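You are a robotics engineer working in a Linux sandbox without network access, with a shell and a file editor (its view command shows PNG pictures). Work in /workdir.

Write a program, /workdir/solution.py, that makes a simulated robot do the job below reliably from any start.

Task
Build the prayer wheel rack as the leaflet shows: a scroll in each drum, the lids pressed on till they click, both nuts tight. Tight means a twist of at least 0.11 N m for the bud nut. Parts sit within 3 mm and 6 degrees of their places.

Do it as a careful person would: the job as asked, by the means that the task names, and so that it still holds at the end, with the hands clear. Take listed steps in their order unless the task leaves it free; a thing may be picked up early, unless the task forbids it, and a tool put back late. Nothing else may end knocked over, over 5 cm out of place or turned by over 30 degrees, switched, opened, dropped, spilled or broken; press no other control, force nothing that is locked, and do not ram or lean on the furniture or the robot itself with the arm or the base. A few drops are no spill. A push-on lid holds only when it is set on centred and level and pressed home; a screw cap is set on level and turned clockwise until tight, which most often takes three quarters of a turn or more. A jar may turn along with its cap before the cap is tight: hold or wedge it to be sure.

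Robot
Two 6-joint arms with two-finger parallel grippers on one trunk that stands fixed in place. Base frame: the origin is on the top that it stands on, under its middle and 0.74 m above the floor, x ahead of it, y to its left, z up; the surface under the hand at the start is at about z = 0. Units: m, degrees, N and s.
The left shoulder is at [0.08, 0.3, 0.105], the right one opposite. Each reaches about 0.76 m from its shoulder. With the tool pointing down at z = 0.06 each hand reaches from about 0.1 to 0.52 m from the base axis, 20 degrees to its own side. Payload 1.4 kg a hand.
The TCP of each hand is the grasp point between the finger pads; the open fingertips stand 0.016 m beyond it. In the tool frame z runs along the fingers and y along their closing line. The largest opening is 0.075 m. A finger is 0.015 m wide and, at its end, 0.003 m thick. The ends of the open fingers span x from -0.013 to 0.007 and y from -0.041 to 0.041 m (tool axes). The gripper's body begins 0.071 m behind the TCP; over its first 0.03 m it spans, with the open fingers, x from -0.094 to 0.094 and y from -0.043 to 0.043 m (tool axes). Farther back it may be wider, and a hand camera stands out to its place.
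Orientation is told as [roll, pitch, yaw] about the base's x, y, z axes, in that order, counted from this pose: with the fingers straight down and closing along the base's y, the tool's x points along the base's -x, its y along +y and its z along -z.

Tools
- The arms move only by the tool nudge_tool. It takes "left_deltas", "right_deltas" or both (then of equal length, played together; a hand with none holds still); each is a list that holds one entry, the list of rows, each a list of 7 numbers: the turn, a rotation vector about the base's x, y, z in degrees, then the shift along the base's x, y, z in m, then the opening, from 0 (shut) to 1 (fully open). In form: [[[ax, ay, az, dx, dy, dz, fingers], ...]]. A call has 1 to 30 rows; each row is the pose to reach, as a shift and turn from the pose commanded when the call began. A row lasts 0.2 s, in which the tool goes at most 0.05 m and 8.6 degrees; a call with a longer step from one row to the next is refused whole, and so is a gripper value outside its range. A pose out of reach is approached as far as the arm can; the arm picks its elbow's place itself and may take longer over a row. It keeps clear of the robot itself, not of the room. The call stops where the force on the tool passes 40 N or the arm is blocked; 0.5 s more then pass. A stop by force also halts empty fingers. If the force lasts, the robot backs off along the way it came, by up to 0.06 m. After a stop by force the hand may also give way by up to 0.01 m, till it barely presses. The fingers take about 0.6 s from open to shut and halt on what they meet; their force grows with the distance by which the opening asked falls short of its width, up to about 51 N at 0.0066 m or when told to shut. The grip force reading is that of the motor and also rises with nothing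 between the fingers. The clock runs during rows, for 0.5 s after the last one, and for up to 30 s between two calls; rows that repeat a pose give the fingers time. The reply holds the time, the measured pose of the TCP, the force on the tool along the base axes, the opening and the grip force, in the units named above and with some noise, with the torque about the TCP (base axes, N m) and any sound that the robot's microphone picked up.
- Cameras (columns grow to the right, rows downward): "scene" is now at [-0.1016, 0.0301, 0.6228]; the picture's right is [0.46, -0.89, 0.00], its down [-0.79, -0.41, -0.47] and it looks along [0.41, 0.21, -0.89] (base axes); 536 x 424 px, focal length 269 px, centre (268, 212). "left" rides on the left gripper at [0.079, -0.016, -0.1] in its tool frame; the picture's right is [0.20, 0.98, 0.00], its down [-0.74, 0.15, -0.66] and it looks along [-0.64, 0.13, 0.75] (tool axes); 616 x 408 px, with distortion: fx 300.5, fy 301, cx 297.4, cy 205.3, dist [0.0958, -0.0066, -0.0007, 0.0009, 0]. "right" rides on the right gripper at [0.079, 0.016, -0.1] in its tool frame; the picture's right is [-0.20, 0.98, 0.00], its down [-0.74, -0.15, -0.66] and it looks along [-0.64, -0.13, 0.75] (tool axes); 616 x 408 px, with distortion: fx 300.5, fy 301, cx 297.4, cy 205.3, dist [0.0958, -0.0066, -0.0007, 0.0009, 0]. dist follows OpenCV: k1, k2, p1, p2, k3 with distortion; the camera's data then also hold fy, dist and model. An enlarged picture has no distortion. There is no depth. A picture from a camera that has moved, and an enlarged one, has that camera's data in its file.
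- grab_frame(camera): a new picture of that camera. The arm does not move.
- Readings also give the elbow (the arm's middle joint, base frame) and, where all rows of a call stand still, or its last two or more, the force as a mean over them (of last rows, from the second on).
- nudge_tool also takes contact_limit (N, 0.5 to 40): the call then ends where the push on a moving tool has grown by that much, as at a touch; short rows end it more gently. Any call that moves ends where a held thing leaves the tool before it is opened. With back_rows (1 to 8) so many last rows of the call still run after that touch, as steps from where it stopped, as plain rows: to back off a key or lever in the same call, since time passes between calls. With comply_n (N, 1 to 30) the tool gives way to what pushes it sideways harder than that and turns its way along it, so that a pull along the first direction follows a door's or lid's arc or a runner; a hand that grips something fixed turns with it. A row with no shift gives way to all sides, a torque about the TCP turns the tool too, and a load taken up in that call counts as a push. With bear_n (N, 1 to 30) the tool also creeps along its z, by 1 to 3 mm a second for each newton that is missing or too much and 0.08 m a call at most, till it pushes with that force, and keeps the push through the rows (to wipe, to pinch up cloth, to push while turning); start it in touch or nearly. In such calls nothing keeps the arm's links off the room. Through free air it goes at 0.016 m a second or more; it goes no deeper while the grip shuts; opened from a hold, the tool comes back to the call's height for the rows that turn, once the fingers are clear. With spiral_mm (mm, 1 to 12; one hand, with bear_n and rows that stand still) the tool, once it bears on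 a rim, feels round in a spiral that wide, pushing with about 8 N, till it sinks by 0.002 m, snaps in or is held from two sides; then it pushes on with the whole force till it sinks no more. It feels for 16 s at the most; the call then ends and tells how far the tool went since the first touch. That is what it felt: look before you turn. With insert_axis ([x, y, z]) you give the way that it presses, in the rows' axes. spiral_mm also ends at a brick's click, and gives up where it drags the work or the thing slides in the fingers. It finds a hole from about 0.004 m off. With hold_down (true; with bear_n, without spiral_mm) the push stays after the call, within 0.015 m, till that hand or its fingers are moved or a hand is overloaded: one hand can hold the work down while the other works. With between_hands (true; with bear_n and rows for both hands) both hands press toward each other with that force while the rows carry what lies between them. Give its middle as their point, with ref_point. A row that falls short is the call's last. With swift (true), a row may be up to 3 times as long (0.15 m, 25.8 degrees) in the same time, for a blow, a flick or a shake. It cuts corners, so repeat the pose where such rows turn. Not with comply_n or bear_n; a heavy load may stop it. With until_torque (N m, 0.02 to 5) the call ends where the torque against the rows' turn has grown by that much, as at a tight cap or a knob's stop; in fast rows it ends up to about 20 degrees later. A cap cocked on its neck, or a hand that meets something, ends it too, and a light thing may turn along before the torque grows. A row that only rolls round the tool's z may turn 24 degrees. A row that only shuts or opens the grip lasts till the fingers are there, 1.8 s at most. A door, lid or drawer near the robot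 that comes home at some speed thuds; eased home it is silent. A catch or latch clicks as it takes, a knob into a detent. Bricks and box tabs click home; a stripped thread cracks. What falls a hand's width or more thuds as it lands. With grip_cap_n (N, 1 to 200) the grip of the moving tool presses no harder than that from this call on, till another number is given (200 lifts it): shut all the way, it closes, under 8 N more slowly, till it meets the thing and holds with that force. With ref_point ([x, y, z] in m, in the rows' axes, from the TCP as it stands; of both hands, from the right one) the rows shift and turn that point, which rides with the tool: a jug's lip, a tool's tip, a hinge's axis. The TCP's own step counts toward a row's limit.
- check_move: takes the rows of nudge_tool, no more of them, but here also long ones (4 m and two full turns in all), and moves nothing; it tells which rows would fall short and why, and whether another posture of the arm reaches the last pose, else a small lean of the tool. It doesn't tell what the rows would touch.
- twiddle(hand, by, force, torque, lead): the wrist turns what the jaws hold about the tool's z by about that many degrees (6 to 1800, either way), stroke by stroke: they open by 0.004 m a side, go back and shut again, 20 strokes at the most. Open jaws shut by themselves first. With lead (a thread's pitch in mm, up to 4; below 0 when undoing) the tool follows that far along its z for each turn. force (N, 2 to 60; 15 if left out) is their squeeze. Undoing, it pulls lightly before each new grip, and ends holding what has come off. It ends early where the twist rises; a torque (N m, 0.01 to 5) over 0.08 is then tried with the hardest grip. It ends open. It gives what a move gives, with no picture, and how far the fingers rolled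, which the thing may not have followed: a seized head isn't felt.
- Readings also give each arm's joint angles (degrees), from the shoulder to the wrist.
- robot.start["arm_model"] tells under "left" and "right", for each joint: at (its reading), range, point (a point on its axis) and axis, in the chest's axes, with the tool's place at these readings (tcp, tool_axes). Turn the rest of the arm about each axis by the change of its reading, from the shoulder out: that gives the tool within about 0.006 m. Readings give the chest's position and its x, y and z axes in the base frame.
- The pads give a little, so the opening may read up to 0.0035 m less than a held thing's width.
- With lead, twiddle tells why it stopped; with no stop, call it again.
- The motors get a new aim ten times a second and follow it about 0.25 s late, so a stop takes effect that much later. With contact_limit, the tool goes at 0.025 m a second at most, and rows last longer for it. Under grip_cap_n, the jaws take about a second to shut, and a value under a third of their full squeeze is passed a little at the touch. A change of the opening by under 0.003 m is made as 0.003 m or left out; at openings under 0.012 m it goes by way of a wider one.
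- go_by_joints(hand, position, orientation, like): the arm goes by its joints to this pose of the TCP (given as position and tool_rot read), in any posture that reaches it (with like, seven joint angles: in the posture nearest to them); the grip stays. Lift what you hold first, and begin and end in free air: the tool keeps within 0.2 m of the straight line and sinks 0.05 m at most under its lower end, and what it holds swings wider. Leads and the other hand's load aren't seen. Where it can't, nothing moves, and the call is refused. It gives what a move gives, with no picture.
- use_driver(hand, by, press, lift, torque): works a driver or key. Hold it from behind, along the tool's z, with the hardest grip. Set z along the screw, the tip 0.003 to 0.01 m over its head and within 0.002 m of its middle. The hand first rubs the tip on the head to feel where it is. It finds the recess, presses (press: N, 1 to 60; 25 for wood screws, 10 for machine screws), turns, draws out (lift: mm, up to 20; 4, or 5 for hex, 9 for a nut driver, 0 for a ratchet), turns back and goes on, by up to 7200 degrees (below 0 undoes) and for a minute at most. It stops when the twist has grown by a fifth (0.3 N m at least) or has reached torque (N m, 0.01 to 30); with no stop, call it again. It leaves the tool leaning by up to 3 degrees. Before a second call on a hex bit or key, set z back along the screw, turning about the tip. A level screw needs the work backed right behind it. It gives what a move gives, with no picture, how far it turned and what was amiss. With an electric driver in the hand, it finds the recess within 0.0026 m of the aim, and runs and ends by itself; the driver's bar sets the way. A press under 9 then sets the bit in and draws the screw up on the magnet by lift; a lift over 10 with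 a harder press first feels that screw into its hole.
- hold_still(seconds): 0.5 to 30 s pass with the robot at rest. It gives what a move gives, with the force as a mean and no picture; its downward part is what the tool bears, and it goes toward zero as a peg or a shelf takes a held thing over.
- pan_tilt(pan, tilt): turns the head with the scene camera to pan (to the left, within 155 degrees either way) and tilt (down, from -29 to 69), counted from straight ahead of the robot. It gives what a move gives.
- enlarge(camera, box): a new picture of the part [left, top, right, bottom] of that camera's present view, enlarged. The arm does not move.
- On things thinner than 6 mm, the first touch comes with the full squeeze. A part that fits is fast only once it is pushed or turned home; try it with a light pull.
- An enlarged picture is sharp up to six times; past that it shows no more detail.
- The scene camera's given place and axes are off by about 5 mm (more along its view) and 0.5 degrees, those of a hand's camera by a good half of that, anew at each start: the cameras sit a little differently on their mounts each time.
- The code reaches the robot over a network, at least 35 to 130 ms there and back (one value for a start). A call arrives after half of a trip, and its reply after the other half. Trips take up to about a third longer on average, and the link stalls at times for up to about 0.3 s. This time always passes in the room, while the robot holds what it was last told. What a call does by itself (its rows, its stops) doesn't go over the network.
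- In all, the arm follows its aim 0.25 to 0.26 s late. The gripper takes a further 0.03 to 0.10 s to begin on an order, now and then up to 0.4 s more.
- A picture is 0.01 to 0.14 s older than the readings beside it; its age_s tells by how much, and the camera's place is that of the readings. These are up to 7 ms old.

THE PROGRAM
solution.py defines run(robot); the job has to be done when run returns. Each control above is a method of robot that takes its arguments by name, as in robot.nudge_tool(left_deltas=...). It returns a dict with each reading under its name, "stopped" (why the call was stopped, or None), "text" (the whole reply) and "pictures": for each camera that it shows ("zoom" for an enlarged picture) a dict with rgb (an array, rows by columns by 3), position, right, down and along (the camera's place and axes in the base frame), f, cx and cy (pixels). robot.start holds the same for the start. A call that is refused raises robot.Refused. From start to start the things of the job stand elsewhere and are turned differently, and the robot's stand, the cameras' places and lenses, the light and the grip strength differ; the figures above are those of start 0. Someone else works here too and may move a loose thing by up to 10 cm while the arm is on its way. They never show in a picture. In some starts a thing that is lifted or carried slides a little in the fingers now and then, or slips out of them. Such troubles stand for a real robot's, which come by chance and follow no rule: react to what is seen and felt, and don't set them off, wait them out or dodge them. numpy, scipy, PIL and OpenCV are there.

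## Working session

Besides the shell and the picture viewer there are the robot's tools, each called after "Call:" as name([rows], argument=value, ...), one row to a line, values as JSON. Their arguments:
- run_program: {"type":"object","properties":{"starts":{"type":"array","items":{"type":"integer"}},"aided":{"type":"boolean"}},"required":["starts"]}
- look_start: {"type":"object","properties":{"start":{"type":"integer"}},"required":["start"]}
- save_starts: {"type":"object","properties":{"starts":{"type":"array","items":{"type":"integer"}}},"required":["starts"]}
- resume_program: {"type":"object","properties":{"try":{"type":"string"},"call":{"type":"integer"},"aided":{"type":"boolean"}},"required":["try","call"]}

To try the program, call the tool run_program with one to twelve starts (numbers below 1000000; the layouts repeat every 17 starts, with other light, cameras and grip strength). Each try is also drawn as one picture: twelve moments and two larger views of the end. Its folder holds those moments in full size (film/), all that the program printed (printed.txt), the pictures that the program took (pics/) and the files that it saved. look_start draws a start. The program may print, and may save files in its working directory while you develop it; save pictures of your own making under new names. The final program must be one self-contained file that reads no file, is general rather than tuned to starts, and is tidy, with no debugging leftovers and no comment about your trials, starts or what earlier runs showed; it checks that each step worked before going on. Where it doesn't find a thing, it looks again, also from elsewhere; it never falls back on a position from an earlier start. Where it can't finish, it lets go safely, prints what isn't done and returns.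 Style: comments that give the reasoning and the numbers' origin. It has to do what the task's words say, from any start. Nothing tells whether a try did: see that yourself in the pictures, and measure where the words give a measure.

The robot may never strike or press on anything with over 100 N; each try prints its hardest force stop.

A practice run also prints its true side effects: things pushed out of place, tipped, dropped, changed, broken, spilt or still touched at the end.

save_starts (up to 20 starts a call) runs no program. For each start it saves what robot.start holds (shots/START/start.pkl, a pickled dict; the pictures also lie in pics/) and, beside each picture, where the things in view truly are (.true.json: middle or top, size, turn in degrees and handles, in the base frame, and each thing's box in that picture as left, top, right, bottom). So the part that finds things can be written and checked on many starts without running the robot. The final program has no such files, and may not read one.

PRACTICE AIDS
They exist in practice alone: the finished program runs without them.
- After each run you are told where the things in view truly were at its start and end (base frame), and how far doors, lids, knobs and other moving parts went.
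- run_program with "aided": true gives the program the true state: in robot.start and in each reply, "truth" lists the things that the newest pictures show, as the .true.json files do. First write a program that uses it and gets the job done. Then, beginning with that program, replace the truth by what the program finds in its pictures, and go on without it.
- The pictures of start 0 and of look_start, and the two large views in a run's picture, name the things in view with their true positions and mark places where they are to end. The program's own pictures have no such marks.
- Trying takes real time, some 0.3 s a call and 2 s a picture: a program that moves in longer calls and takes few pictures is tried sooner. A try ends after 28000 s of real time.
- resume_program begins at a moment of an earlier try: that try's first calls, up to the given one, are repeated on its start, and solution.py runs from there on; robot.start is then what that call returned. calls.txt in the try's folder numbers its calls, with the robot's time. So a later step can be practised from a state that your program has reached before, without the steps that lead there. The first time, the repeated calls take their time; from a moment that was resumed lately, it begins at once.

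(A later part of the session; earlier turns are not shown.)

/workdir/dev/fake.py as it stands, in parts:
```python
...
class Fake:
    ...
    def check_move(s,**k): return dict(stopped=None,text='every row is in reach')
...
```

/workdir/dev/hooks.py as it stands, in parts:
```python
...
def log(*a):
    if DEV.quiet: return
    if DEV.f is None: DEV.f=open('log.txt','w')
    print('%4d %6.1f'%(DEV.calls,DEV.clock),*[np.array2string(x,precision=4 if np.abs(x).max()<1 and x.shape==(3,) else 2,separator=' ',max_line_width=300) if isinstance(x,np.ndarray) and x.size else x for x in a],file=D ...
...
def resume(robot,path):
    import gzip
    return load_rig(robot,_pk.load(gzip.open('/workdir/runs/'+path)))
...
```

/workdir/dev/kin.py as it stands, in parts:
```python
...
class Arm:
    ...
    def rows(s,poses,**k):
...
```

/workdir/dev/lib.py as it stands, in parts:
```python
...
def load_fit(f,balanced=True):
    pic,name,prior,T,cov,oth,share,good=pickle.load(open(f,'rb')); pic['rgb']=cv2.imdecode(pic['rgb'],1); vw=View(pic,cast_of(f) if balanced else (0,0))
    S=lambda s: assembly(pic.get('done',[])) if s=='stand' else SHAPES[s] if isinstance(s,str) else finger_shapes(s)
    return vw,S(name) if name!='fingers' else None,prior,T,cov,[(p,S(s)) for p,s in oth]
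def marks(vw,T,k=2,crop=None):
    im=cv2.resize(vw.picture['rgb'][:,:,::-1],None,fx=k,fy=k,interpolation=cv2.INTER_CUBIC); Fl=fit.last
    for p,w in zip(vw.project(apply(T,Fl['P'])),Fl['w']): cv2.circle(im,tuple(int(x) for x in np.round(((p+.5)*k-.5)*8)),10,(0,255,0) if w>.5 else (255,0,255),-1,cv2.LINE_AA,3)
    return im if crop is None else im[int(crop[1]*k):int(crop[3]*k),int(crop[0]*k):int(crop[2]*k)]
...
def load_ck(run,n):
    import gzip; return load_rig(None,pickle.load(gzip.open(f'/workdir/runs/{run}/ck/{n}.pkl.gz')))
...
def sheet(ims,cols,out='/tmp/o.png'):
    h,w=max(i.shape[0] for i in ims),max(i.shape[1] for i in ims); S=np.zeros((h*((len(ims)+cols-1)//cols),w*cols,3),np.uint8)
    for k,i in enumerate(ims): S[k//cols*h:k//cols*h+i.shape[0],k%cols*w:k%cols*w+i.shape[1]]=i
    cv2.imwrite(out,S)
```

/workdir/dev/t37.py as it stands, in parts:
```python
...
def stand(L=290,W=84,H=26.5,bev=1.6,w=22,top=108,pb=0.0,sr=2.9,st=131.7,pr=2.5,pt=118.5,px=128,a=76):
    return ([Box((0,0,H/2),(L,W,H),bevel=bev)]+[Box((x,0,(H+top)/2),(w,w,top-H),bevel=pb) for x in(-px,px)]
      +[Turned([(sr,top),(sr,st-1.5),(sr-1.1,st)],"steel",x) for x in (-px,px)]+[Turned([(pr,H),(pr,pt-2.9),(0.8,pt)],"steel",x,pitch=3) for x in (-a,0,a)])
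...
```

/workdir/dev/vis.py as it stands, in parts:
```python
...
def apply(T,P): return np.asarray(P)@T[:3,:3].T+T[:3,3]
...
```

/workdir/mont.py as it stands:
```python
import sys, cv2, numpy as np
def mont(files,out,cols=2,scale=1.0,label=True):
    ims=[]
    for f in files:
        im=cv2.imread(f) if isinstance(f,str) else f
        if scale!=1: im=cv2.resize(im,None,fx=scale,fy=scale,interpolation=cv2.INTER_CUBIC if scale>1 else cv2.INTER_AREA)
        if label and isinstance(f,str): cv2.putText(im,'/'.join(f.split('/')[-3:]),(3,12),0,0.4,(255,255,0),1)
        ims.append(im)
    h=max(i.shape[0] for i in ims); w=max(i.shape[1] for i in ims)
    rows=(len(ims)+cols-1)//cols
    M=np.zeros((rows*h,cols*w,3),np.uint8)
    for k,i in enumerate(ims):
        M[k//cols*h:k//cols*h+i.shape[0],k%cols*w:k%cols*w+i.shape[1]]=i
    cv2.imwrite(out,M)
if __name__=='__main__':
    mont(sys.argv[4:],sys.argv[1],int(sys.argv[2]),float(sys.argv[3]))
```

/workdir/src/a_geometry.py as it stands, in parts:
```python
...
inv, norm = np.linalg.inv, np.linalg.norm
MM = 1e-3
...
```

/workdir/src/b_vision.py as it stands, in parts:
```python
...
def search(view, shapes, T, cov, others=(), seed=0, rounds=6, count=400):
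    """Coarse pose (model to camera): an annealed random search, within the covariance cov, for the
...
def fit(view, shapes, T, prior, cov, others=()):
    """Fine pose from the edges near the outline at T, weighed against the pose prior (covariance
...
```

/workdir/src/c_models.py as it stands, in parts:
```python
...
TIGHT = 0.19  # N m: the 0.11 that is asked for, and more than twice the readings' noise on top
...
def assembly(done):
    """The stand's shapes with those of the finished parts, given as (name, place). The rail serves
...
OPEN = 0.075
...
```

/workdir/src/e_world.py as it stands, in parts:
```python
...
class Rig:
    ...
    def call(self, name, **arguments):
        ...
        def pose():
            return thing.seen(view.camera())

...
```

```bash
cd /workdir && cat > dev/t92.py <<'E'
exec(open('/workdir/dev/lib.py').read())
import re
def with_lids(done,mode):
    S=assembly(done)
    for s in S:
        if isinstance(s,Turned) and abs(s.r[0]-0.02695)<1e-5: s.colour='gold'; s.pitch=1.5*MM
    return S
ims=[];E=[]
for run in sorted(glob.glob('/workdir/runs/03[1-6]*')):
    lines=open(run+'/log.txt').read().split('\n'); k=0
    for a,b in zip(lines,lines[1:]):
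        if 'CHECKPOINT hover rail' in b and 'ERR rail' in a:
            n=int(a.split()[0]); k+=1
            fs=sorted(glob.glob(run+'/fits/%04d_stand_*.pkl'%n)); fr=sorted(glob.glob(run+'/fits/%04d_rail_*.pkl'%n))
            if not fs or not fr or (k>3 and k!=8): continue
            tr=np.array(re.search(r'true \[(.*?)\]',a)[1].split(),float); st=np.array(eval(re.search(r'stand (\[.*?\])',a)[1]))*1000
            rig=load_ck(run.split('/')[-1],n); R=rig.stand.pose()[:3,:3]; true=R.T@(tr-st)
            vw,S,prior,T,cov,oth=load_fit(fs[0]); Tr=load_fit(fr[0])[3]
            old=apply(inv(T)@Tr,np.array([0,0,0.0075]))/MM
            S2=with_lids(rig.done,0)
            T2,c2,sh,cnt=fit(vw,S2,prior,prior,cov,oth)
            new=apply(inv(T2)@Tr,np.array([0,0,0.0075]))/MM
            print(run[-12:],n,'old',(old-true)[:2].round(1),'new',(new-true)[:2].round(1),'z %.1f %.1f'%(old[2]-tr[2],new[2]-tr[2]),'share %.2f n %d'%(sh,cnt),'sd',(np.sqrt(np.diag(c2))[3:]*1000).round(2))
            E.append(np.r_[(old-true)[:2],(new-true)[:2]])
            if k==1: ims.append(marks(vw,T2,2,(170,0,430,230)))
print(np.sqrt((np.array(E)**2).mean(0)),np.median(np.abs(E),0))
sheet(ims[:16],4,'/workdir/dev/o.png')
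E
OMP_NUM_THREADS=1 python dev/t92.py
```

```text
Traceback (most recent call last):
  File "/workdir/dev/t92.py", line 18, in <module>
    vw,S,prior,T,cov,oth=load_fit(fs[0]); Tr=load_fit(fr[0])[3]
                         ~~~~~~~~^^^^^^^
  File "<string>", line 48, in load_fit
  File "<string>", line 46, in cast_of
  File "<string>", line 44, in _casts
  File "<string>", line 56, in load_pic
FileNotFoundError: [Errno 2] No such file or directory: '/workdir/runs/031_start154/pics/000_scene.json'
```

View /workdir/dev/o.png

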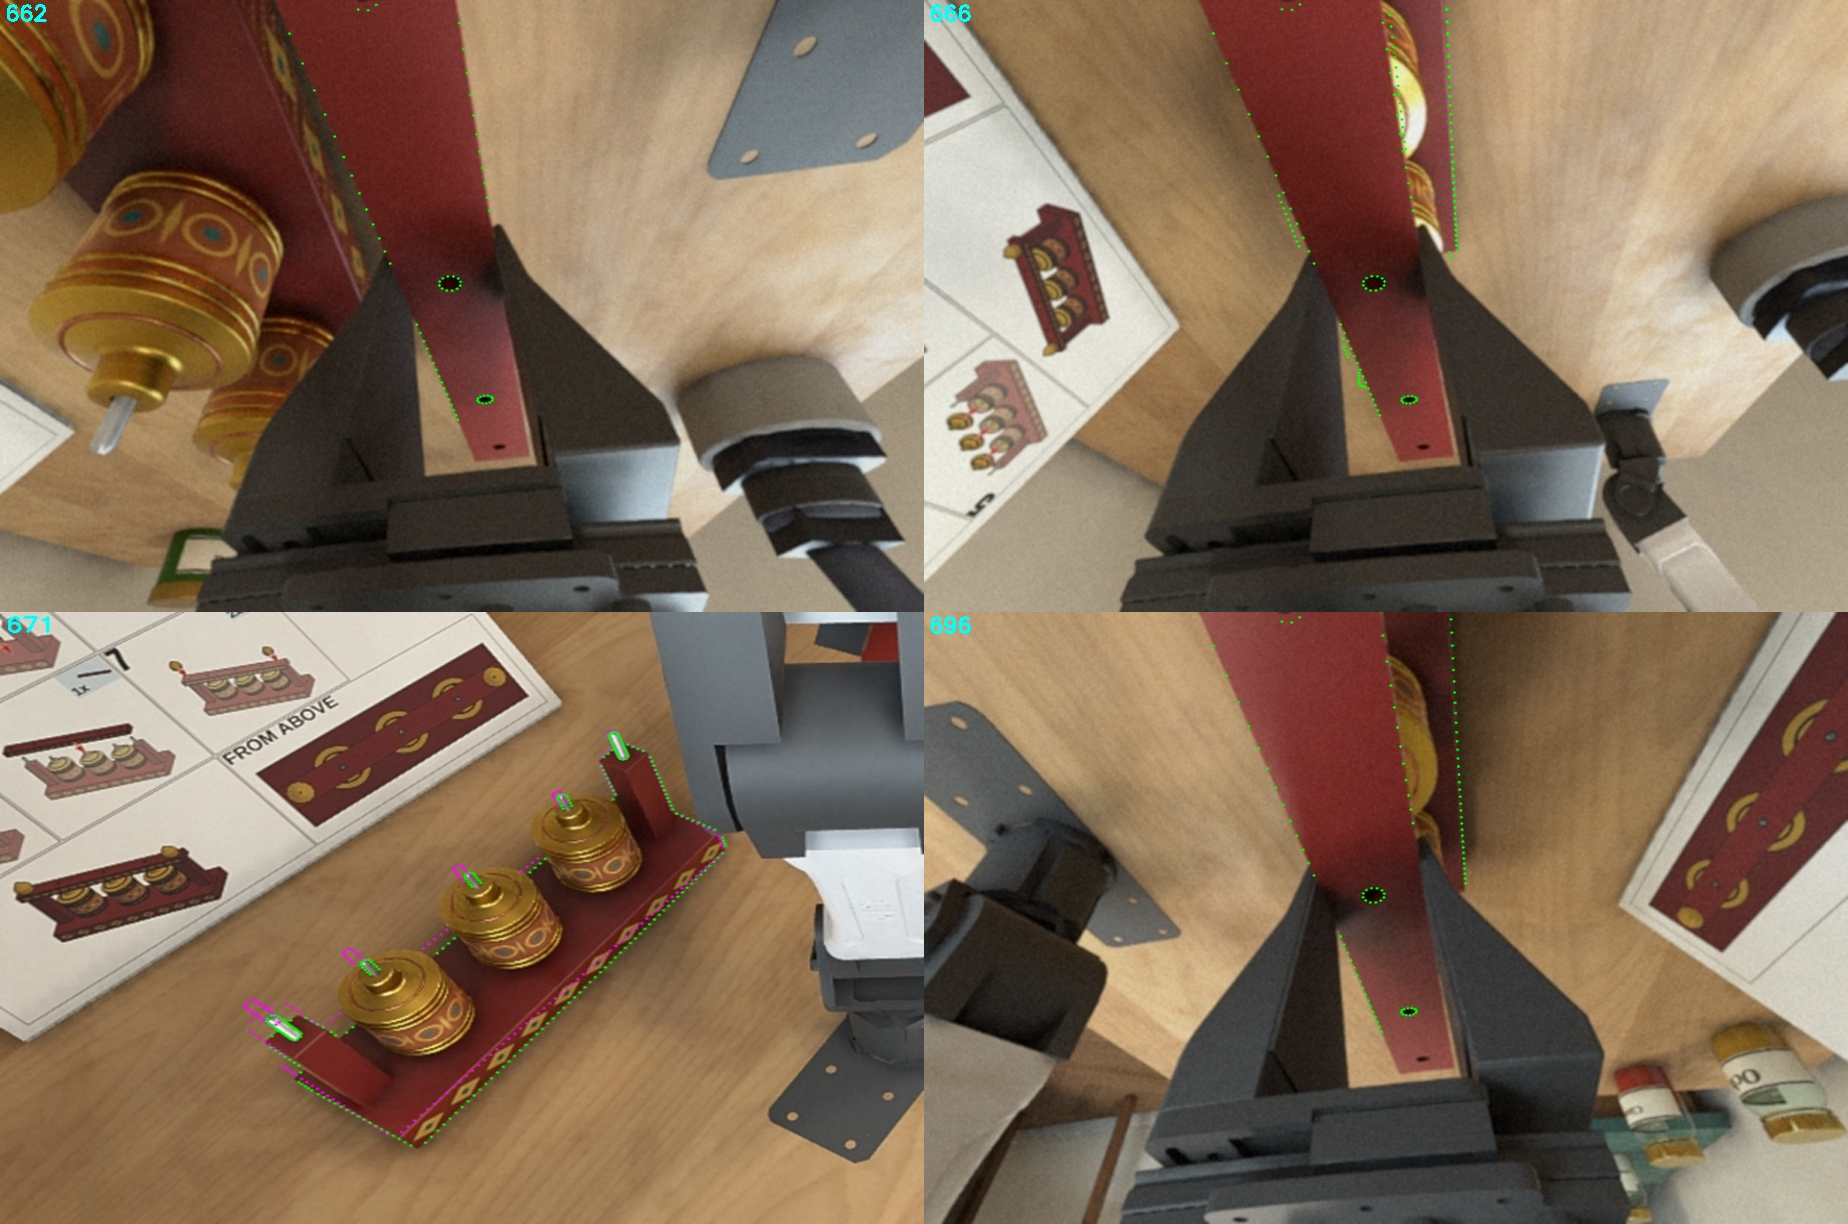

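```bash
cd /workdir && python - <<'E'
s=open('dev/t92.py').read()
s=s.replace("            vw,S,prior,T,cov,oth=load_fit(fs[0])","            hand=[a.hand for a in rig.arms if a.load][0]; cast_of=lambda f: rig.casts[hand]\n            vw,S,prior,T,cov,oth=load_fit(fs[0])")
open('dev/t92.py','w').write(s)
E
OMP_NUM_THREADS=1 python dev/t92.py
```

```text
031_start154 789 old [ 0.6 -1.1] new [-0.4 -1.1] z -1.4 0.4 share 0.61 n 93 sd [1.4  0.37 1.11]
031_start156 749 old [-0.3  0.2] new [1.3 0.5] z -0.8 -1.7 share 0.76 n 68 sd [1.39 0.36 1.78]
031_start159 723 old [1.7 0.6] new [ 2.2 -0.3] z -2.0 -2.9 share 0.79 n 68 sd [1.45 0.35 1.83]
031_start159 735 old [1.4 0.5] new [ 2.3 -0.4] z -1.9 -2.7 share 0.81 n 69 sd [1.49 0.35 1.88]
031_start160 994 old [-0.  -1.2] new [-2.7  0.9] z -0.7 -0.8 share 0.72 n 84 sd [1.28 0.36 1.22]
031_start160 1006 old [-0.1 -2.1] new [-2.8  0.2] z -0.4 -0.4 share 0.71 n 80 sd [1.38 0.39 1.32]
031_start160 1018 old [-0.4 -1.9] new [-1.   0.8] z -1.1 0.3 share 0.71 n 74 sd [1.54 0.4  1.44]
031_start186 755 old [ 0.2 -0.5] new [-2.  -1.3] z -1.3 -1.5 share 0.70 n 86 sd [1.44 0.35 1.37]
032_start185 734 old [-0.1 -0.2] new [-0.1 -0.8] z -0.3 0.8 share 0.67 n 85 sd [1.4  0.36 1.32]
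033_start163 691 old [ 0.6 -0.9] new [-0.8 -0.7] z -0.4 0.5 share 0.63 n 93 sd [1.29 0.41 1.03]
033_start164 685 old [-55.4  -1.6] new [-53.7  -0.6] z -2.1 -0.6 share 0.74 n 94 sd [1.37 0.35 1.04]
033_start164 697 old [-54.1  -2. ] new [-52.7  -0.9] z -2.1 -0.3 share 0.72 n 98 sd [1.34 0.36 1.03]
033_start164 709 old [-54.3  -1.9] new [-53.4  -0.7] z -1.7 -0.9 share 0.75 n 91 sd [1.46 0.34 1.08]
033_start166 714 old [-1.2  0. ] new [-0.5 -0.2] z -1.5 -1.9 share 0.84 n 65 sd [1.25 0.34 2.01]
033_start167 763 old [-0.1 -1. ] new [-0.9 -0.3] z -2.3 -1.7 share 0.90 n 67 sd [0.68 0.34 1.57]
033_start167 775 old [-0.1 -0.4] new [-0.4  0.3] z -2.4 -1.7 share 0.84 n 78 sd [0.76 0.32 1.39]
033_start174 780 old [-0.9  0.3] new [-0.4  0.2] z 0.3 0.6 share 0.65 n 102 sd [1.42 0.33 0.78]
035_start195 1066 old [-0.9  1. ] new [-0.7  0.3] z -1.4 -0.2 share 0.67 n 101 sd [1.47 0.35 1.09]
035_start195 1075 old [-1.1  1.2] new [-0.9  0.5] z -0.4 0.5 share 0.68 n 101 sd [1.45 0.35 1.08]
035_start195 1084 old [-0.7  0.2] new [-0.5 -0.5] z -1.2 0.0 share 0.67 n 102 sd [1.53 0.36 1.13]
035_start195 1164 old [-0.6 -0. ] new [-0.7 -0. ] z -1.0 -0.1 share 0.71 n 97 sd [1.34 0.35 1.06]
036_start187 718 old [-0.7  0.5] new [-0.   0.4] z -1.4 -0.9 share 0.77 n 76 sd [0.76 0.3  0.95]
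036_start189 696 old [-5.   1.1] new [-4.3  1.2] z -2.1 -3.4 share 0.73 n 72 sd [1.53 0.34 1.91]
036_start189 714 old [-5.1  0.1] new [-3.8  0.6] z -3.4 -4.2 share 0.75 n 71 sd [1.64 0.36 2.01]
036_start189 726 old [-5.1 -0.2] new [-4.1  0.3] z -3.4 -4.0 share 0.76 n 71 sd [1.7  0.36 2.06]
036_start189 845 old [-1.9  0.7] new [-0.   0.9] z -1.5 0.5 share 0.63 n 96 sd [1.75 0.34 0.94]
036_start192 780 old [-0.  -0.1] new [-0.7 -0.2] z 0.0 -0.5 share 0.80 n 63 sd [1.44 0.39 1.91]
036_start196 787 old [2.1 0.5] new [2.6 0.6] z -0.8 -1.5 share 0.80 n 73 sd [1.37 0.33 1.74]
036_start196 796 old [1.  0.5] new [2.3 0.5] z -1.2 -2.1 share 0.76 n 73 sd [1.41 0.34 1.81]
036_start196 808 old [ 0.5 -0.2] new [ 1.6 -0.2] z 0.1 -0.7 share 0.78 n 71 sd [1.51 0.35 1.84]
036_start198 738 old [ 0.8 -0.4] new [ 0.2 -0.4] z -0.6 0.3 share 0.75 n 95 sd [1.38 0.35 1.03]
036_start198 753 old [ 0.1 -0.5] new [-0.  -0.4] z -0.6 0.3 share 0.77 n 90 sd [1.4  0.36 1.07]
036_start198 765 old [ 1.2 -0.4] new [ 1. -0.] z -0.8 0.6 share 0.76 n 84 sd [1.5  0.36 1.15]
036_start203 833 old [ 0.4 -0.2] new [-0.5 -0.6] z -1.2 -0.7 share 0.76 n 106 sd [1.2  0.31 1.07]
[16.322  0.928 15.923  0.615] [0.785 0.493 0.984 0.484]
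```

View /workdir/dev/o.png

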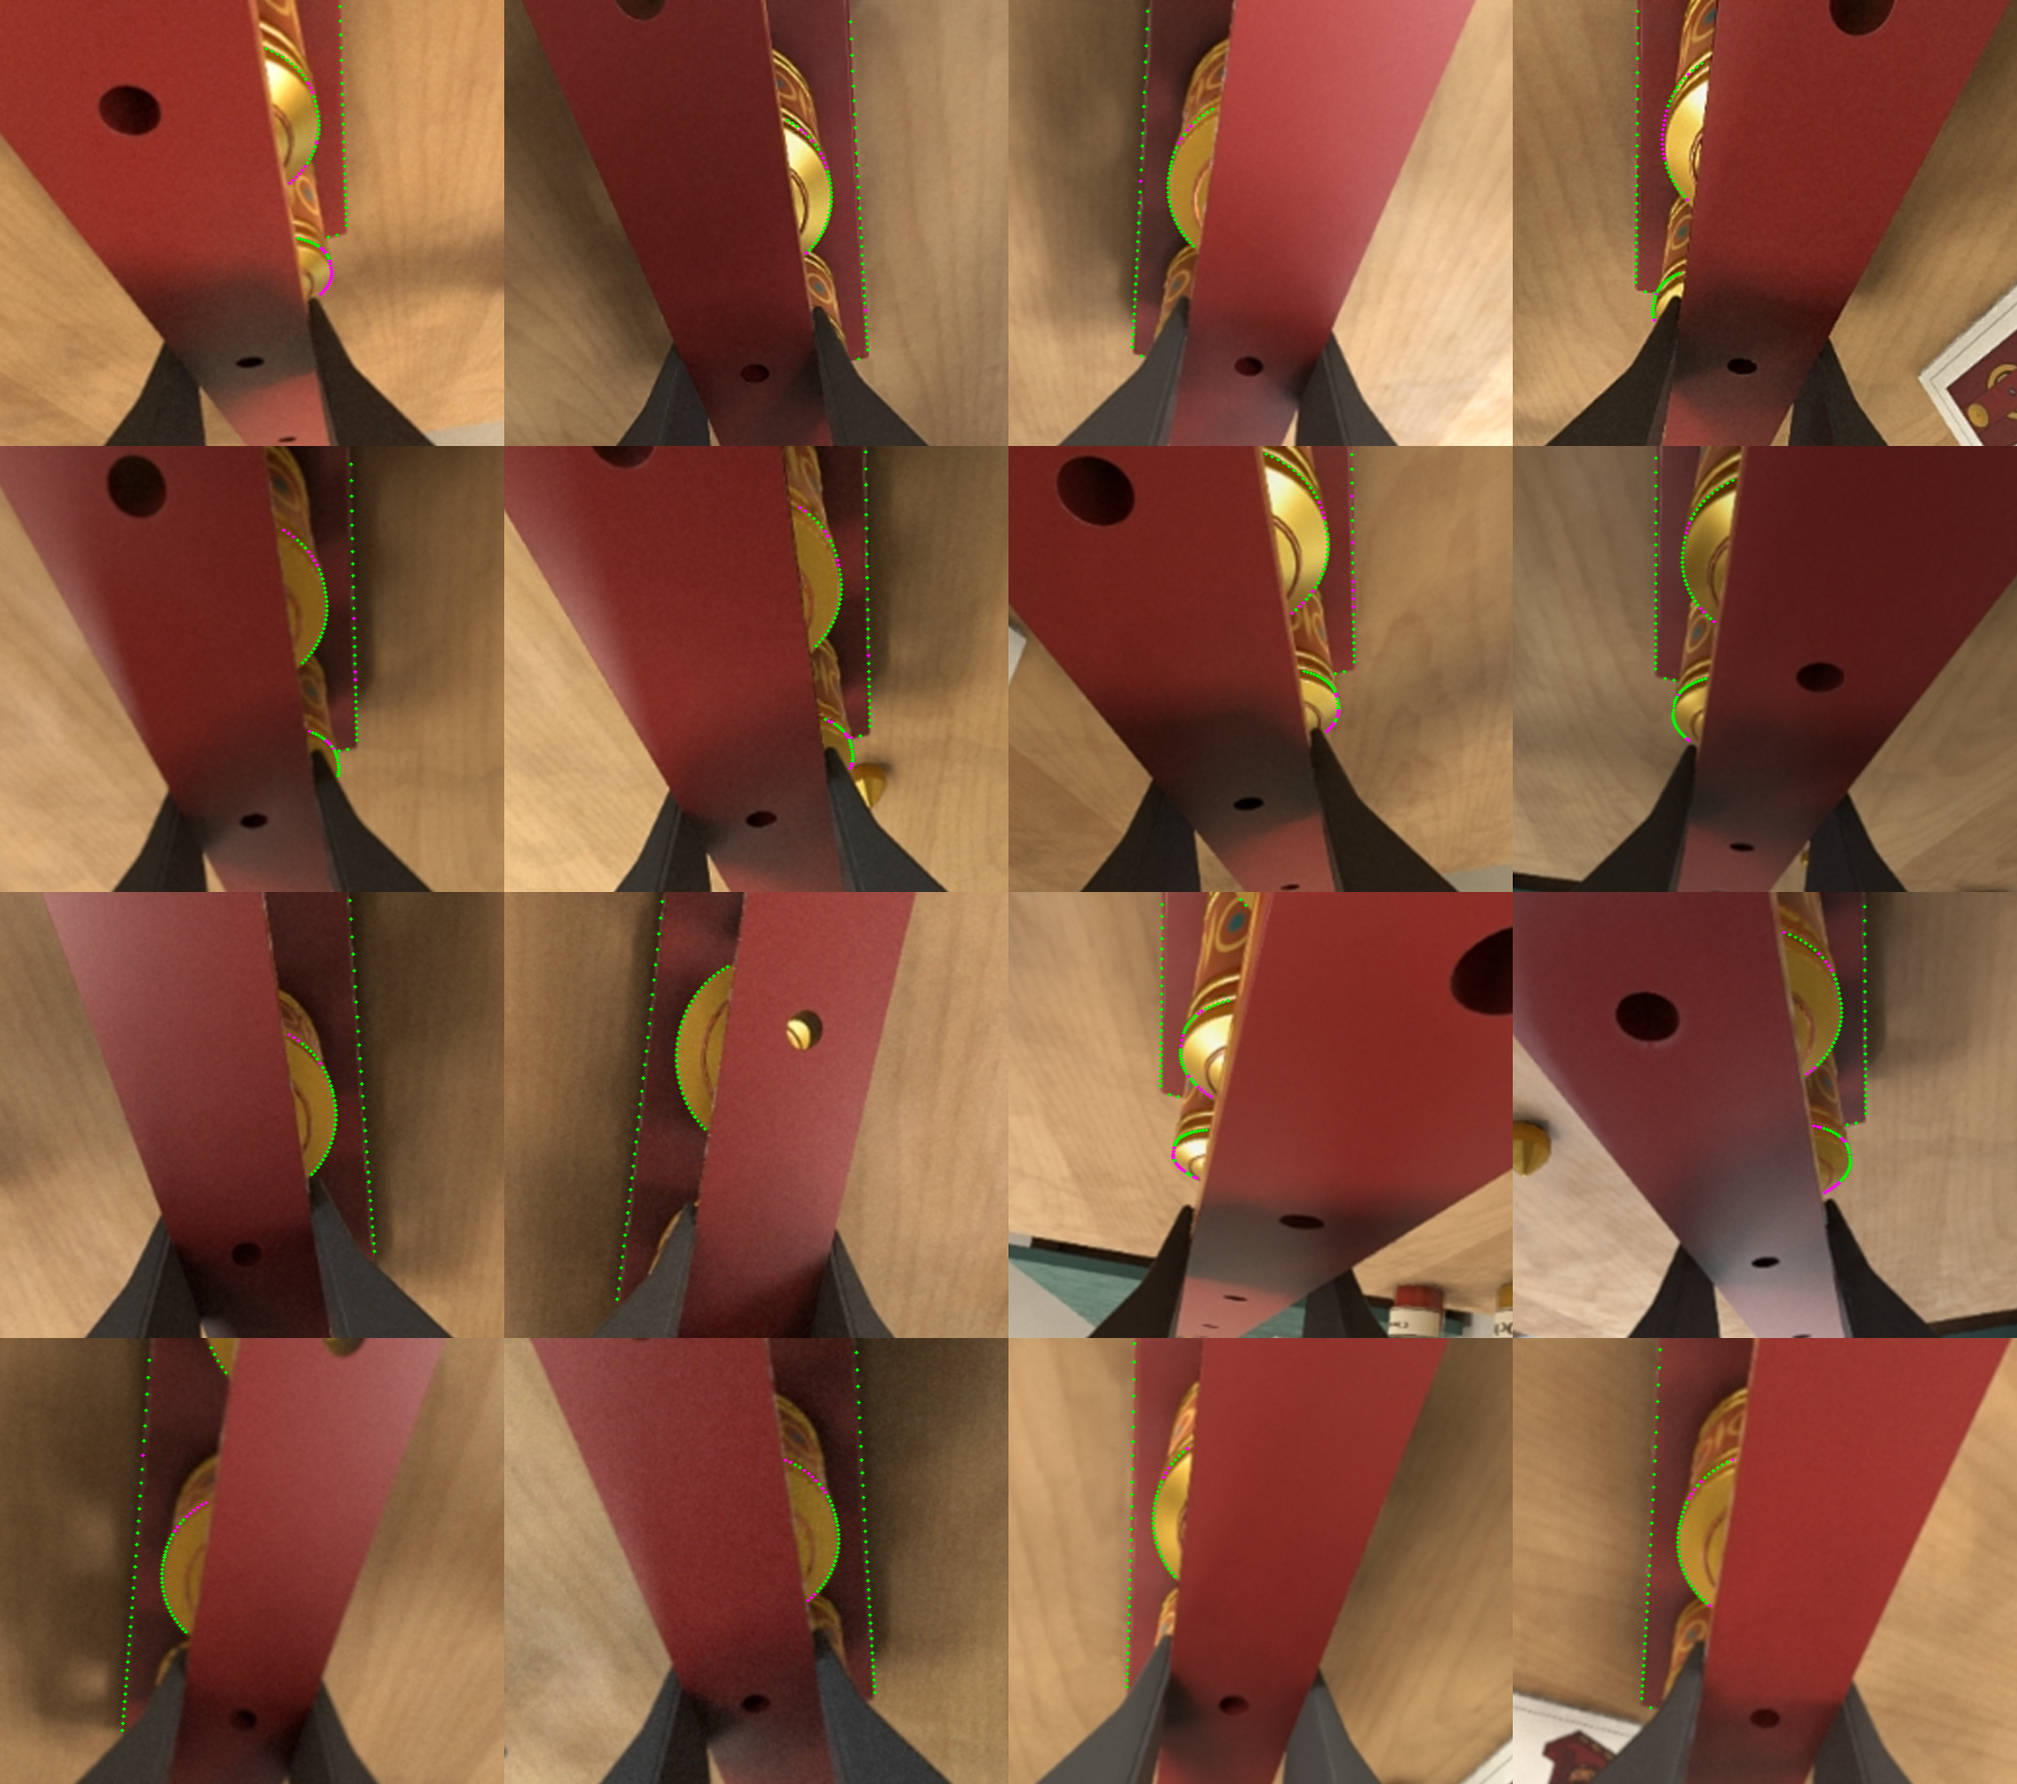

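```bash
cd /workdir && cat > dev/x_sync.py <<'E'
def run(robot):
    rig=resume(robot,'RUN/ck/CALL.pkl.gz')
    arm=rig.arms[0]
    def st(tag,r=None):
        log(tag,'q',arm.q,'cmd',arm.command,'F',arm.force, (r or {}).get('text','').replace('\n',' | ')[:260])
    def reach(tag):
        out=[]
        for dz in (0.02,0.03,0.04,0.05,0.06,0.07,0.08,0.1,0.12,0.14):
            t=robot.check_move(left_deltas=[[[0,0,0,0,0,dz,arm.opening]]])['text']; m=re.search(r'short by ([\d.]+)',t); out.append(m[1] if m else '-')
        out2=[]
        for a in (2,3,4,5,6,7,8,9,10,12):
            t=robot.check_move(left_deltas=[[[a*0.854,a*0.52,0,0,0,0,arm.opening]]])['text']; m=re.search(r'short by ([\d.]+) m and ([\d.]+)',t); out2.append(m[1]+'/'+m[2] if m else '-')
        log(tag,out,out2)
    st('start'); reach('before')
    r=rig.call('nudge_tool',left_deltas=arm.rows(arm.command[None])); st('still',r); reach('still')
    arm.opening=0.037/OPEN; arm.load=None
    r=rig.call('nudge_tool',left_deltas=arm.rows(arm.command[None])); st('opened',r); reach('opened')
    r=rig.call('nudge_tool',left_deltas=arm.rows(np.array([arm.command]*3))); st('again',r); reach('again')
    r=rig.call('nudge_tool',left_deltas=[[[0,0,0,0,0,0.005,arm.opening]]*2]); st('up5',r); reach('up5')
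    r=rig.call('nudge_tool',left_deltas=[[[0,0,0,0,0,0.02,arm.opening]]*2]); st('up25',r); reach('up25')
E
./res 036_start189 898 x_sync.py
```

```text
2590 lines
```

Call:
resume_program(try="036_start189", call=898, aided=true)

```text
start 189: the program ran to its end; ended at 676 s after 125 calls; force stops 0; side effects: none; picture: runs/037_start189/film.png
truly, at the start (base frame, m): wheel stand middle [0.29, -0.23, 0.066], turned -90.0 degrees; bearing bush middle [0.08, -0.088, 0.005], turned 145.0 degrees; wheel drum middle [0.129, -0.163, 0.024], turned 11.0 degrees; paper scroll middle [0.398, -0.124, 0.019], turned 126.0 degrees; bearing bush middle [0.374, 0.187, 0.005], turned -33.0 degrees; wheel drum middle [0.242, -0.011, 0.024], turned 130.0 degrees; paper scroll middle [0.334, -0.604, 0.019], turned 180.0 degrees; bearing bush middle [0.412, -0.23, 0.005], turned 46.0 degrees; wheel drum middle [0.349, -0.507, 0.024], turned -57.0 degrees; paper scroll middle [0.317, -0.43, 0.019], turned -20.0 degrees; top rail middle [0.202, -0.236, 0.008], turned -85.0 degrees; drum lid middle [0.184, 0.106, 0.013], turned 73.0 degrees; drum lid middle [0.037, -0.56, 0.013], turned -60.0 degrees; drum lid middle [0.163, -0.574, 0.013], turned -35.0 degrees; bud nut middle [0.315, 0.106, 0.014], turned 118.0 degrees; leaflet middle [0.575, -0.248, 0.133], turned -98.0 degrees
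truly, at the end (base frame, m): wheel stand middle [0.29, -0.23, 0.066], turned -90.0 degrees; wheel drum middle [0.29, -0.306, 0.059], turned 54.0 degrees; bearing bush middle [0.29, -0.306, 0.031], turned -98.0 degrees; wheel drum middle [0.29, -0.23, 0.059], turned 65.0 degrees; wheel drum middle [0.29, -0.154, 0.059], turned 45.0 degrees; top rail middle [0.291, -0.23, 0.114], turned -90.0 degrees; drum lid middle [0.291, -0.23, 0.09], turned 7.0 degrees; drum lid middle [0.29, -0.306, 0.09], turned 30.0 degrees; drum lid middle [0.29, -0.154, 0.09], turned 66.0 degrees; bud nut middle [0.315, 0.106, 0.014], turned 118.0 degrees; leaflet middle [0.575, -0.248, 0.133], turned -98.0 degrees
```

```bash
cd /workdir; cut -c1-420 runs/037_start189/log.txt
```

```text
 898    0.0 start q [-59.   40.   55.5  50.8 -20.5 -23.4] cmd [-58.7   38.21  55.9   49.48 -21.17 -23.83] F [ 4.2 -7.5  2.8] 
 898    0.0 before ['-', '-', '-', '-', '-', '0.008', '0.017', '0.037', '0.057', '0.078'] ['-', '-', '-', '-', '-', '-', '-', '-', '-', '0.0/4.0']
 899  665.4 still q [-59.   40.   55.5  50.8 -20.5 -23.4] cmd [-58.7   38.21  55.9   49.48 -21.17 -23.83] F [ 3.9 -8.1  2.7] clock: 665.4 | left_position: [0.3001, -0.1815, 0.1243] | left_tool_rot: [-3.5, -38.6, -87.4] | left_ft_force: [3.9, -8.1, 2.7] | left_mean force: [4.35, -7.56, 2.15] | left_torque: [0.06, -0.02, 0.04] | left_gripper_width: 0.029 | left_gripper_force: 41.9 | l
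 899  665.4 still ['-', '-', '-', '-', '-', '0.008', '0.017', '0.037', '0.057', '0.078'] ['-', '-', '-', '-', '-', '-', '-', '-', '-', '0.0/4.0']
 900  668.0 opened q [-59.1  40.2  55.4  51.  -20.4 -23.4] cmd [-58.7   38.21  55.9   49.48 -21.17 -23.83] F [-0.3  1.  -1. ] clock: 668.0 | left_position: [0.2998, -0.1816, 0.1236] | left_tool_rot: [-3.5, -38.4, -87.5] | left_ft_force: [-0.3, 1.0, -1.0] | left_mean force: [-0.7, 0.17, -0.45] | left_torque: [-0.02, 0.02, 0.01] | left_gripper_width: 0.0373 | left_gripper_force: 0.0 | 
 900  668.0 opened ['-', '-', '-', '0.007', '0.018', '0.028', '0.038', '0.057', '0.078', '0.098'] ['-', '-', '-', '-', '-', '0.004/2.0', '0.006/3.0', '0.001/3.0', '0.0/4.0', '0.003/6.0']
 901  670.5 again q [-59.1  40.2  55.4  51.  -20.4 -23.4] cmd [-58.7   38.21  55.9   49.48 -21.17 -23.83] F [-1.   0.7 -0.5] clock: 670.5 | left_position: [0.2998, -0.1816, 0.1236] | left_tool_rot: [-3.5, -38.4, -87.5] | left_ft_force: [-1.0, 0.7, -0.5] | left_mean force: [-1.05, 0.9, -0.6] | left_torque: [-0.02, 0.03, -0.03] | left_gripper_width: 0.0373 | left_gripper_force: 0.1 | 
 901  670.5 again ['-', '-', '-', '0.007', '0.018', '0.028', '0.038', '0.057', '0.078', '0.098'] ['-', '-', '-', '-', '-', '0.004/2.0', '0.006/3.0', '0.001/3.0', '0.0/4.0', '0.003/6.0']
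 902  672.6 up5 q [-59.1  41.6  45.7  57.2 -20.4 -23.4] cmd [-58.7   38.21  55.9   49.48 -21.17 -23.83] F [-4.1  6.4 -2.5] clock: 672.6 | left_position: [0.3027, -0.1857, 0.1576] | left_tool_rot: [-2.2, -40.2, -88.2] | left_ft_force: [-4.1, 6.4, -2.5] | left_torque: [-0.01, -0.02, 0.03] | left_gripper_width: 0.0373 | left_gripper_force: 0.0 | left_joint angles: [59.1, 41.6, 0.0, 4
 902  672.6 up5 ['-', '-', '0.003', '0.012', '0.023', '0.031', '0.043', '0.062', '0.083', '0.103'] ['-', '-', '-', '-', '-', '-', '0.0/3.0', '0.001/4.0', '0.001/5.0', '0.0/7.0']
 903  674.8 up25 q [-59.   45.1  34.9  64.6 -20.4 -23.5] cmd [-58.7   38.21  55.9   49.48 -21.17 -23.83] F [-3.5  6.4 -2.7] clock: 674.8 | left_position: [0.3032, -0.1862, 0.1776] | left_tool_rot: [-2.2, -40.2, -88.3] | left_ft_force: [-3.5, 6.4, -2.7] | left_torque: [-0.08, -0.04, 0.04] | left_gripper_width: 0.0373 | left_gripper_force: 0.1 | left_joint angles: [59.0, 45.1, 0.0, 3
 903  674.8 up25 ['0.003', '0.013', '0.023', '0.034', '0.043', '0.053', '0.063', '0.084', '0.103', '0.124'] ['-', '-', '-', '-', '0.0/4.0', '0.0/5.0', '0.0/6.0', '0.001/6.0', '0.001/8.0', '0.0/10.0']
```

```bash
cd /workdir && python - <<'E'
import glob,re,numpy as np
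for f in sorted(glob.glob('runs/03[0-6]*/log.txt')+glob.glob('runs/02[6-9]*/log.txt')):
    L=open(f).read().split('\n'); last=None; out=[]; n=0
    for l in L:
        if re.search(r' SEATED | set down | TIGHT ',l): last=l.split()[2:4]; k=0; n+=1
        m=re.search(r'follow (\w+) miss \[(.*?)\] mm \[(.*?)\]',l)
        if m and last and k<2:
            k+=1; d=np.array(m[3].split(),float)
            if np.linalg.norm(d)>7 or 'CUT' in l: out.append((l.split()[0],last[1],k,d.round().tolist(),'CUT' in l))
    sb=[l.split(' SETBACK ')[1][:40] for l in L if 'SETBACK' in l and ('fell short' in l or 'come to rest' in l)]
    if out or sb: print(f[5:17],n,out[:5],sb[:3])
E
```

```text
026_start121 6 [] ['the right arm fell short ']
026_start128 3 [] ['the right arm fell short ']
027_start140 9 [('429', 'down', 1, [3.0, 2.0, 7.0], False), ('431', 'down', 2, [3.0, 2.0, 7.0], False)] ["the left hand doesn't come to rest at th"]
028_start157 18 [('1352', 'nut', 2, [-4.0, 0.0, -7.0], False)] ["the right hand doesn't come to rest at t", "the right hand doesn't come to rest at t", "the left hand doesn't come to rest at th"]
028_start158 18 [] ["the right hand doesn't come to rest at t"]
028_start161 17 [('370', 'drum', 2, [-6.0, -1.0, -14.0], False), ('578', 'scroll', 2, [3.0, 6.0, 11.0], False), ('680', 'lid', 2, [-1.0, -6.0, 5.0], False)] []
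028_start168 19 [('360', 'drum', 2, [-1.0, 1.0, 17.0], False), ('1250', 'scroll', 2, [-7.0, 6.0, 0.0], False), ('1362', 'lid', 2, [4.0, -5.0, 4.0], False), ('1878', '[0.1838', 2, [-5.0, -1.0, -9.0], False)] ["the right hand doesn't come to rest at t", "the right hand doesn't come to rest at t"]
031_start154 17 [('169', 'bush', 2, [2.0, 11.0, 3.0], False), ('259', 'bush', 2, [-7.0, -3.0, 2.0], False), ('429', 'scroll', 2, [4.0, 5.0, 3.0], False), ('607', 'scroll', 2, [5.0, 5.0, 3.0], False), ('765', 'lid', 2, [1.0, 10.0, 5.0], False)] []
031_start160 19 [('427', 'drum', 2, [6.0, -3.0, 4.0], False)] []
031_start186 18 [('184', 'bush', 1, [3.0, 1.0, -7.0], False), ('370', 'drum', 2, [-3.0, -3.0, -6.0], False)] []
032_start185 10 [('519', 'scroll', 2, [-4.0, -7.0, 1.0], False)] []
033_start174 17 [('339', 'drum', 2, [5.0, 9.0, 2.0], False), ('789', 'rail', 1, [0.0, 1.0, 9.0], False), ('852', 'nut', 2, [4.0, 6.0, 4.0], False)] []
035_start195 16 [('414', 'down', 2, [4.0, -6.0, 2.0], False), ('483', 'drum', 2, [-6.0, -5.0, -10.0], False), ('1620', 'nut', 2, [-2.0, -6.0, -4.0], False), ('1869', '[0.24', 2, [3.0, -4.0, 6.0], False)] ['the right arm fell short ', "the right hand doesn't come to rest at t", "the right hand doesn't come to rest at t"]
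036_start189 14 [('902', 'rail', 1, [3.0, -3.0, -5.0], True)] []
036_start192 17 [('899', 'nut', 2, [-0.0, -5.0, 9.0], False)] []
036_start196 17 [('651', 'lid', 2, [0.0, 7.0, 6.0], False)] []
036_start203 18 [('631', 'lid', 2, [-5.0, -5.0, -1.0], False)] []
```

```bash
cd /workdir && for a in "033_start174 783 900" "031_start186 180 215" "027_start140 424 470"; do set -- $a; echo $1; awk -v a=$2 -v b=$3 '$1>=a && $1<=b' runs/$1/log.txt | grep "follow\|SEATED\|regain\|SETB" | cut -c1-110 | head -16; done
```

```text
033_start174
 785  558.8 follow left miss [-0.    0.38 -0.78  0.3   0.    0.1 ] mm [ 0.63 -1.38  0.89] way [ 0. -1.  1. -1.
 787  559.8 SEATED rail 0 True [ -0.54   0.26 104.99]
 789  561.9 follow left miss [ 0.1  -0.81 -0.13 -0.07 -0.1  -0.1 ] mm [0.33 1.08 8.66] way [ 0.  1. -1.  1.  0
 792  565.6 follow left miss [-0.46 -0.12  0.13 -0.23  0.45  0.38] mm [-1.72 -1.21  0.37] way [-1.  1.  1. -1.
 796  567.5 follow left miss [ 0.01 -0.23 -0.04  0.03  0.4  -0.08] mm [1.27 0.37 1.61] way [ 0.  1.  1. -1. -1
 800  569.5 follow left miss [-0.09 -0.5   0.18  0.03  0.48 -0.05] mm [0.5  0.87 2.09] way [ 0.  1.  1. -1. -1
 804  571.4 follow left miss [ 0.06 -0.15  0.19 -0.29  0.29 -0.05] mm [1.22 0.38 0.38] way [ 1.  1.  1. -1. -1
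 809  574.9 follow left miss [ 0.21 -0.08 -0.43  0.33 -0.2  -0.2 ] mm [ 1.21 -0.3   2.55] way [ 0. -1. -1.  1.
 814  577.8 follow left miss [-0.15  0.6  -1.16  1.12  0.35  0.33] mm [-0.4651  0.0183  0.3279] way [-1. -1.  
 818  580.0 follow left miss [ 0.15 -0.17 -0.15 -0.72 -0.07  0.04] mm [ 2.34 -2.26  3.61] way [ 1.  1. -1. -1.
 822  582.2 follow left miss [-0.14 -0.68 -0.13  0.02 -0.07 -0.08] mm [-1.31 -0.43  6.34] way [ 1. -1.  1. -1.
 826  584.1 follow left miss [ 0.1  -0.42  0.38 -0.37 -0.1  -0.  ] mm [0.43 0.43 1.78] way [ 0.  1. -1.  1.  0
 828  585.8 follow left miss [ 0.25  0.1   0.5  -0.03  0.17 -0.64] mm [ 2.04  2.64 -3.75] way [ 1. -1.  1. -1.
 832  587.9 follow left miss [-0.02  0.21  0.32 -0.24  0.07 -0.27] mm [ 0.27  0.01 -3.19] way [ 1. -1.  1. -1.
 836  589.8 follow left miss [-0.09 -0.13  0.18 -0.03  0.03  0.07] mm [-0.8563  0.2269 -0.0496] way [ 1. -1.  
 840  591.7 follow left miss [-0.07 -0.35  0.07  0.11 -0.01 -0.08] mm [-0.92  0.63  2.11] way [ 1. -1.  1. -1.
031_start186
 182  149.1 SEATED bush 0 True [ 0.33 -0.26 25.92]
 184  152.2 follow right miss [ 0.    1.12  0.02 -0.63 -0.   -0.  ] mm [ 3.43  0.53 -6.63] way [ 0.  1. -1.  1
 187  156.5 follow right miss [ 0.3   0.22 -0.42  0.03  0.24  0.17] mm [-0.14  3.23  1.1 ] way [ 1.  1.  1. -1
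 191  158.9 follow right miss [-0.26 -0.48  0.56 -0.56  0.14  0.17] mm [ 0.37 -1.52  0.71] way [-1.  1.  1. -1
 195  160.6 follow right miss [-0.1   0.04 -0.1   0.62  0.15  0.11] mm [-1.14 -1.37 -0.97] way [ 0.  1.  1. -1
 200  165.1 follow right miss [ 0.    0.75 -0.23 -0.02  0.1   0.1 ] mm [ 0.52  0.74 -3.15] way [ 0. -1. -1.  1
 205  169.1 follow right miss [-0.17  0.24  0.21 -0.43 -0.48 -0.37] mm [ 1.72 -1.84 -2.29] way [-1. -1.  1. -1
 209  171.8 follow right miss [ 0.03  0.47 -0.06 -0.11 -0.55 -0.41] mm [ 1.13 -0.88 -2.57] way [-1. -1.  1. -1
 213  174.4 follow right miss [ 0.07  0.41  0.18 -0.26  0.09 -0.41] mm [ 0.11  1.05 -3.07] way [-1. -1.  1. -1
027_start140
 424  373.1 follow right miss [ 0.32  0.02 -0.28  0.7  -0.14  0.03] mm [-1.79 -0.02  0.11] way [ 0.  1.  1. -1
 426  374.7 follow right miss [-0.09 -0.15 -0.16  0.19  0.17  0.12] mm [0.39 0.36 1.39] way [-1.  1.  1. -1.  
 429  377.8 follow right miss [-0.21 -0.27 -1.15  0.67  0.11  0.01] mm [2.7  2.2  7.42] way [ 0. -1. -1.  1.  
 431  379.9 follow right miss [-0.21  0.03 -1.09  0.08  0.21  0.21] mm [2.72 2.4  6.86] way [ 0. -1. -1.  1.  
 432  380.7 regained right [ 0.   0.   0.  -0.2  0.1  0.1]
 435  386.3 follow right miss [-0.2  -0.22  0.08 -0.47  0.2   0.2 ] mm [ 0.34 -1.35  0.8 ] way [-1.  1. -1. -1
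```

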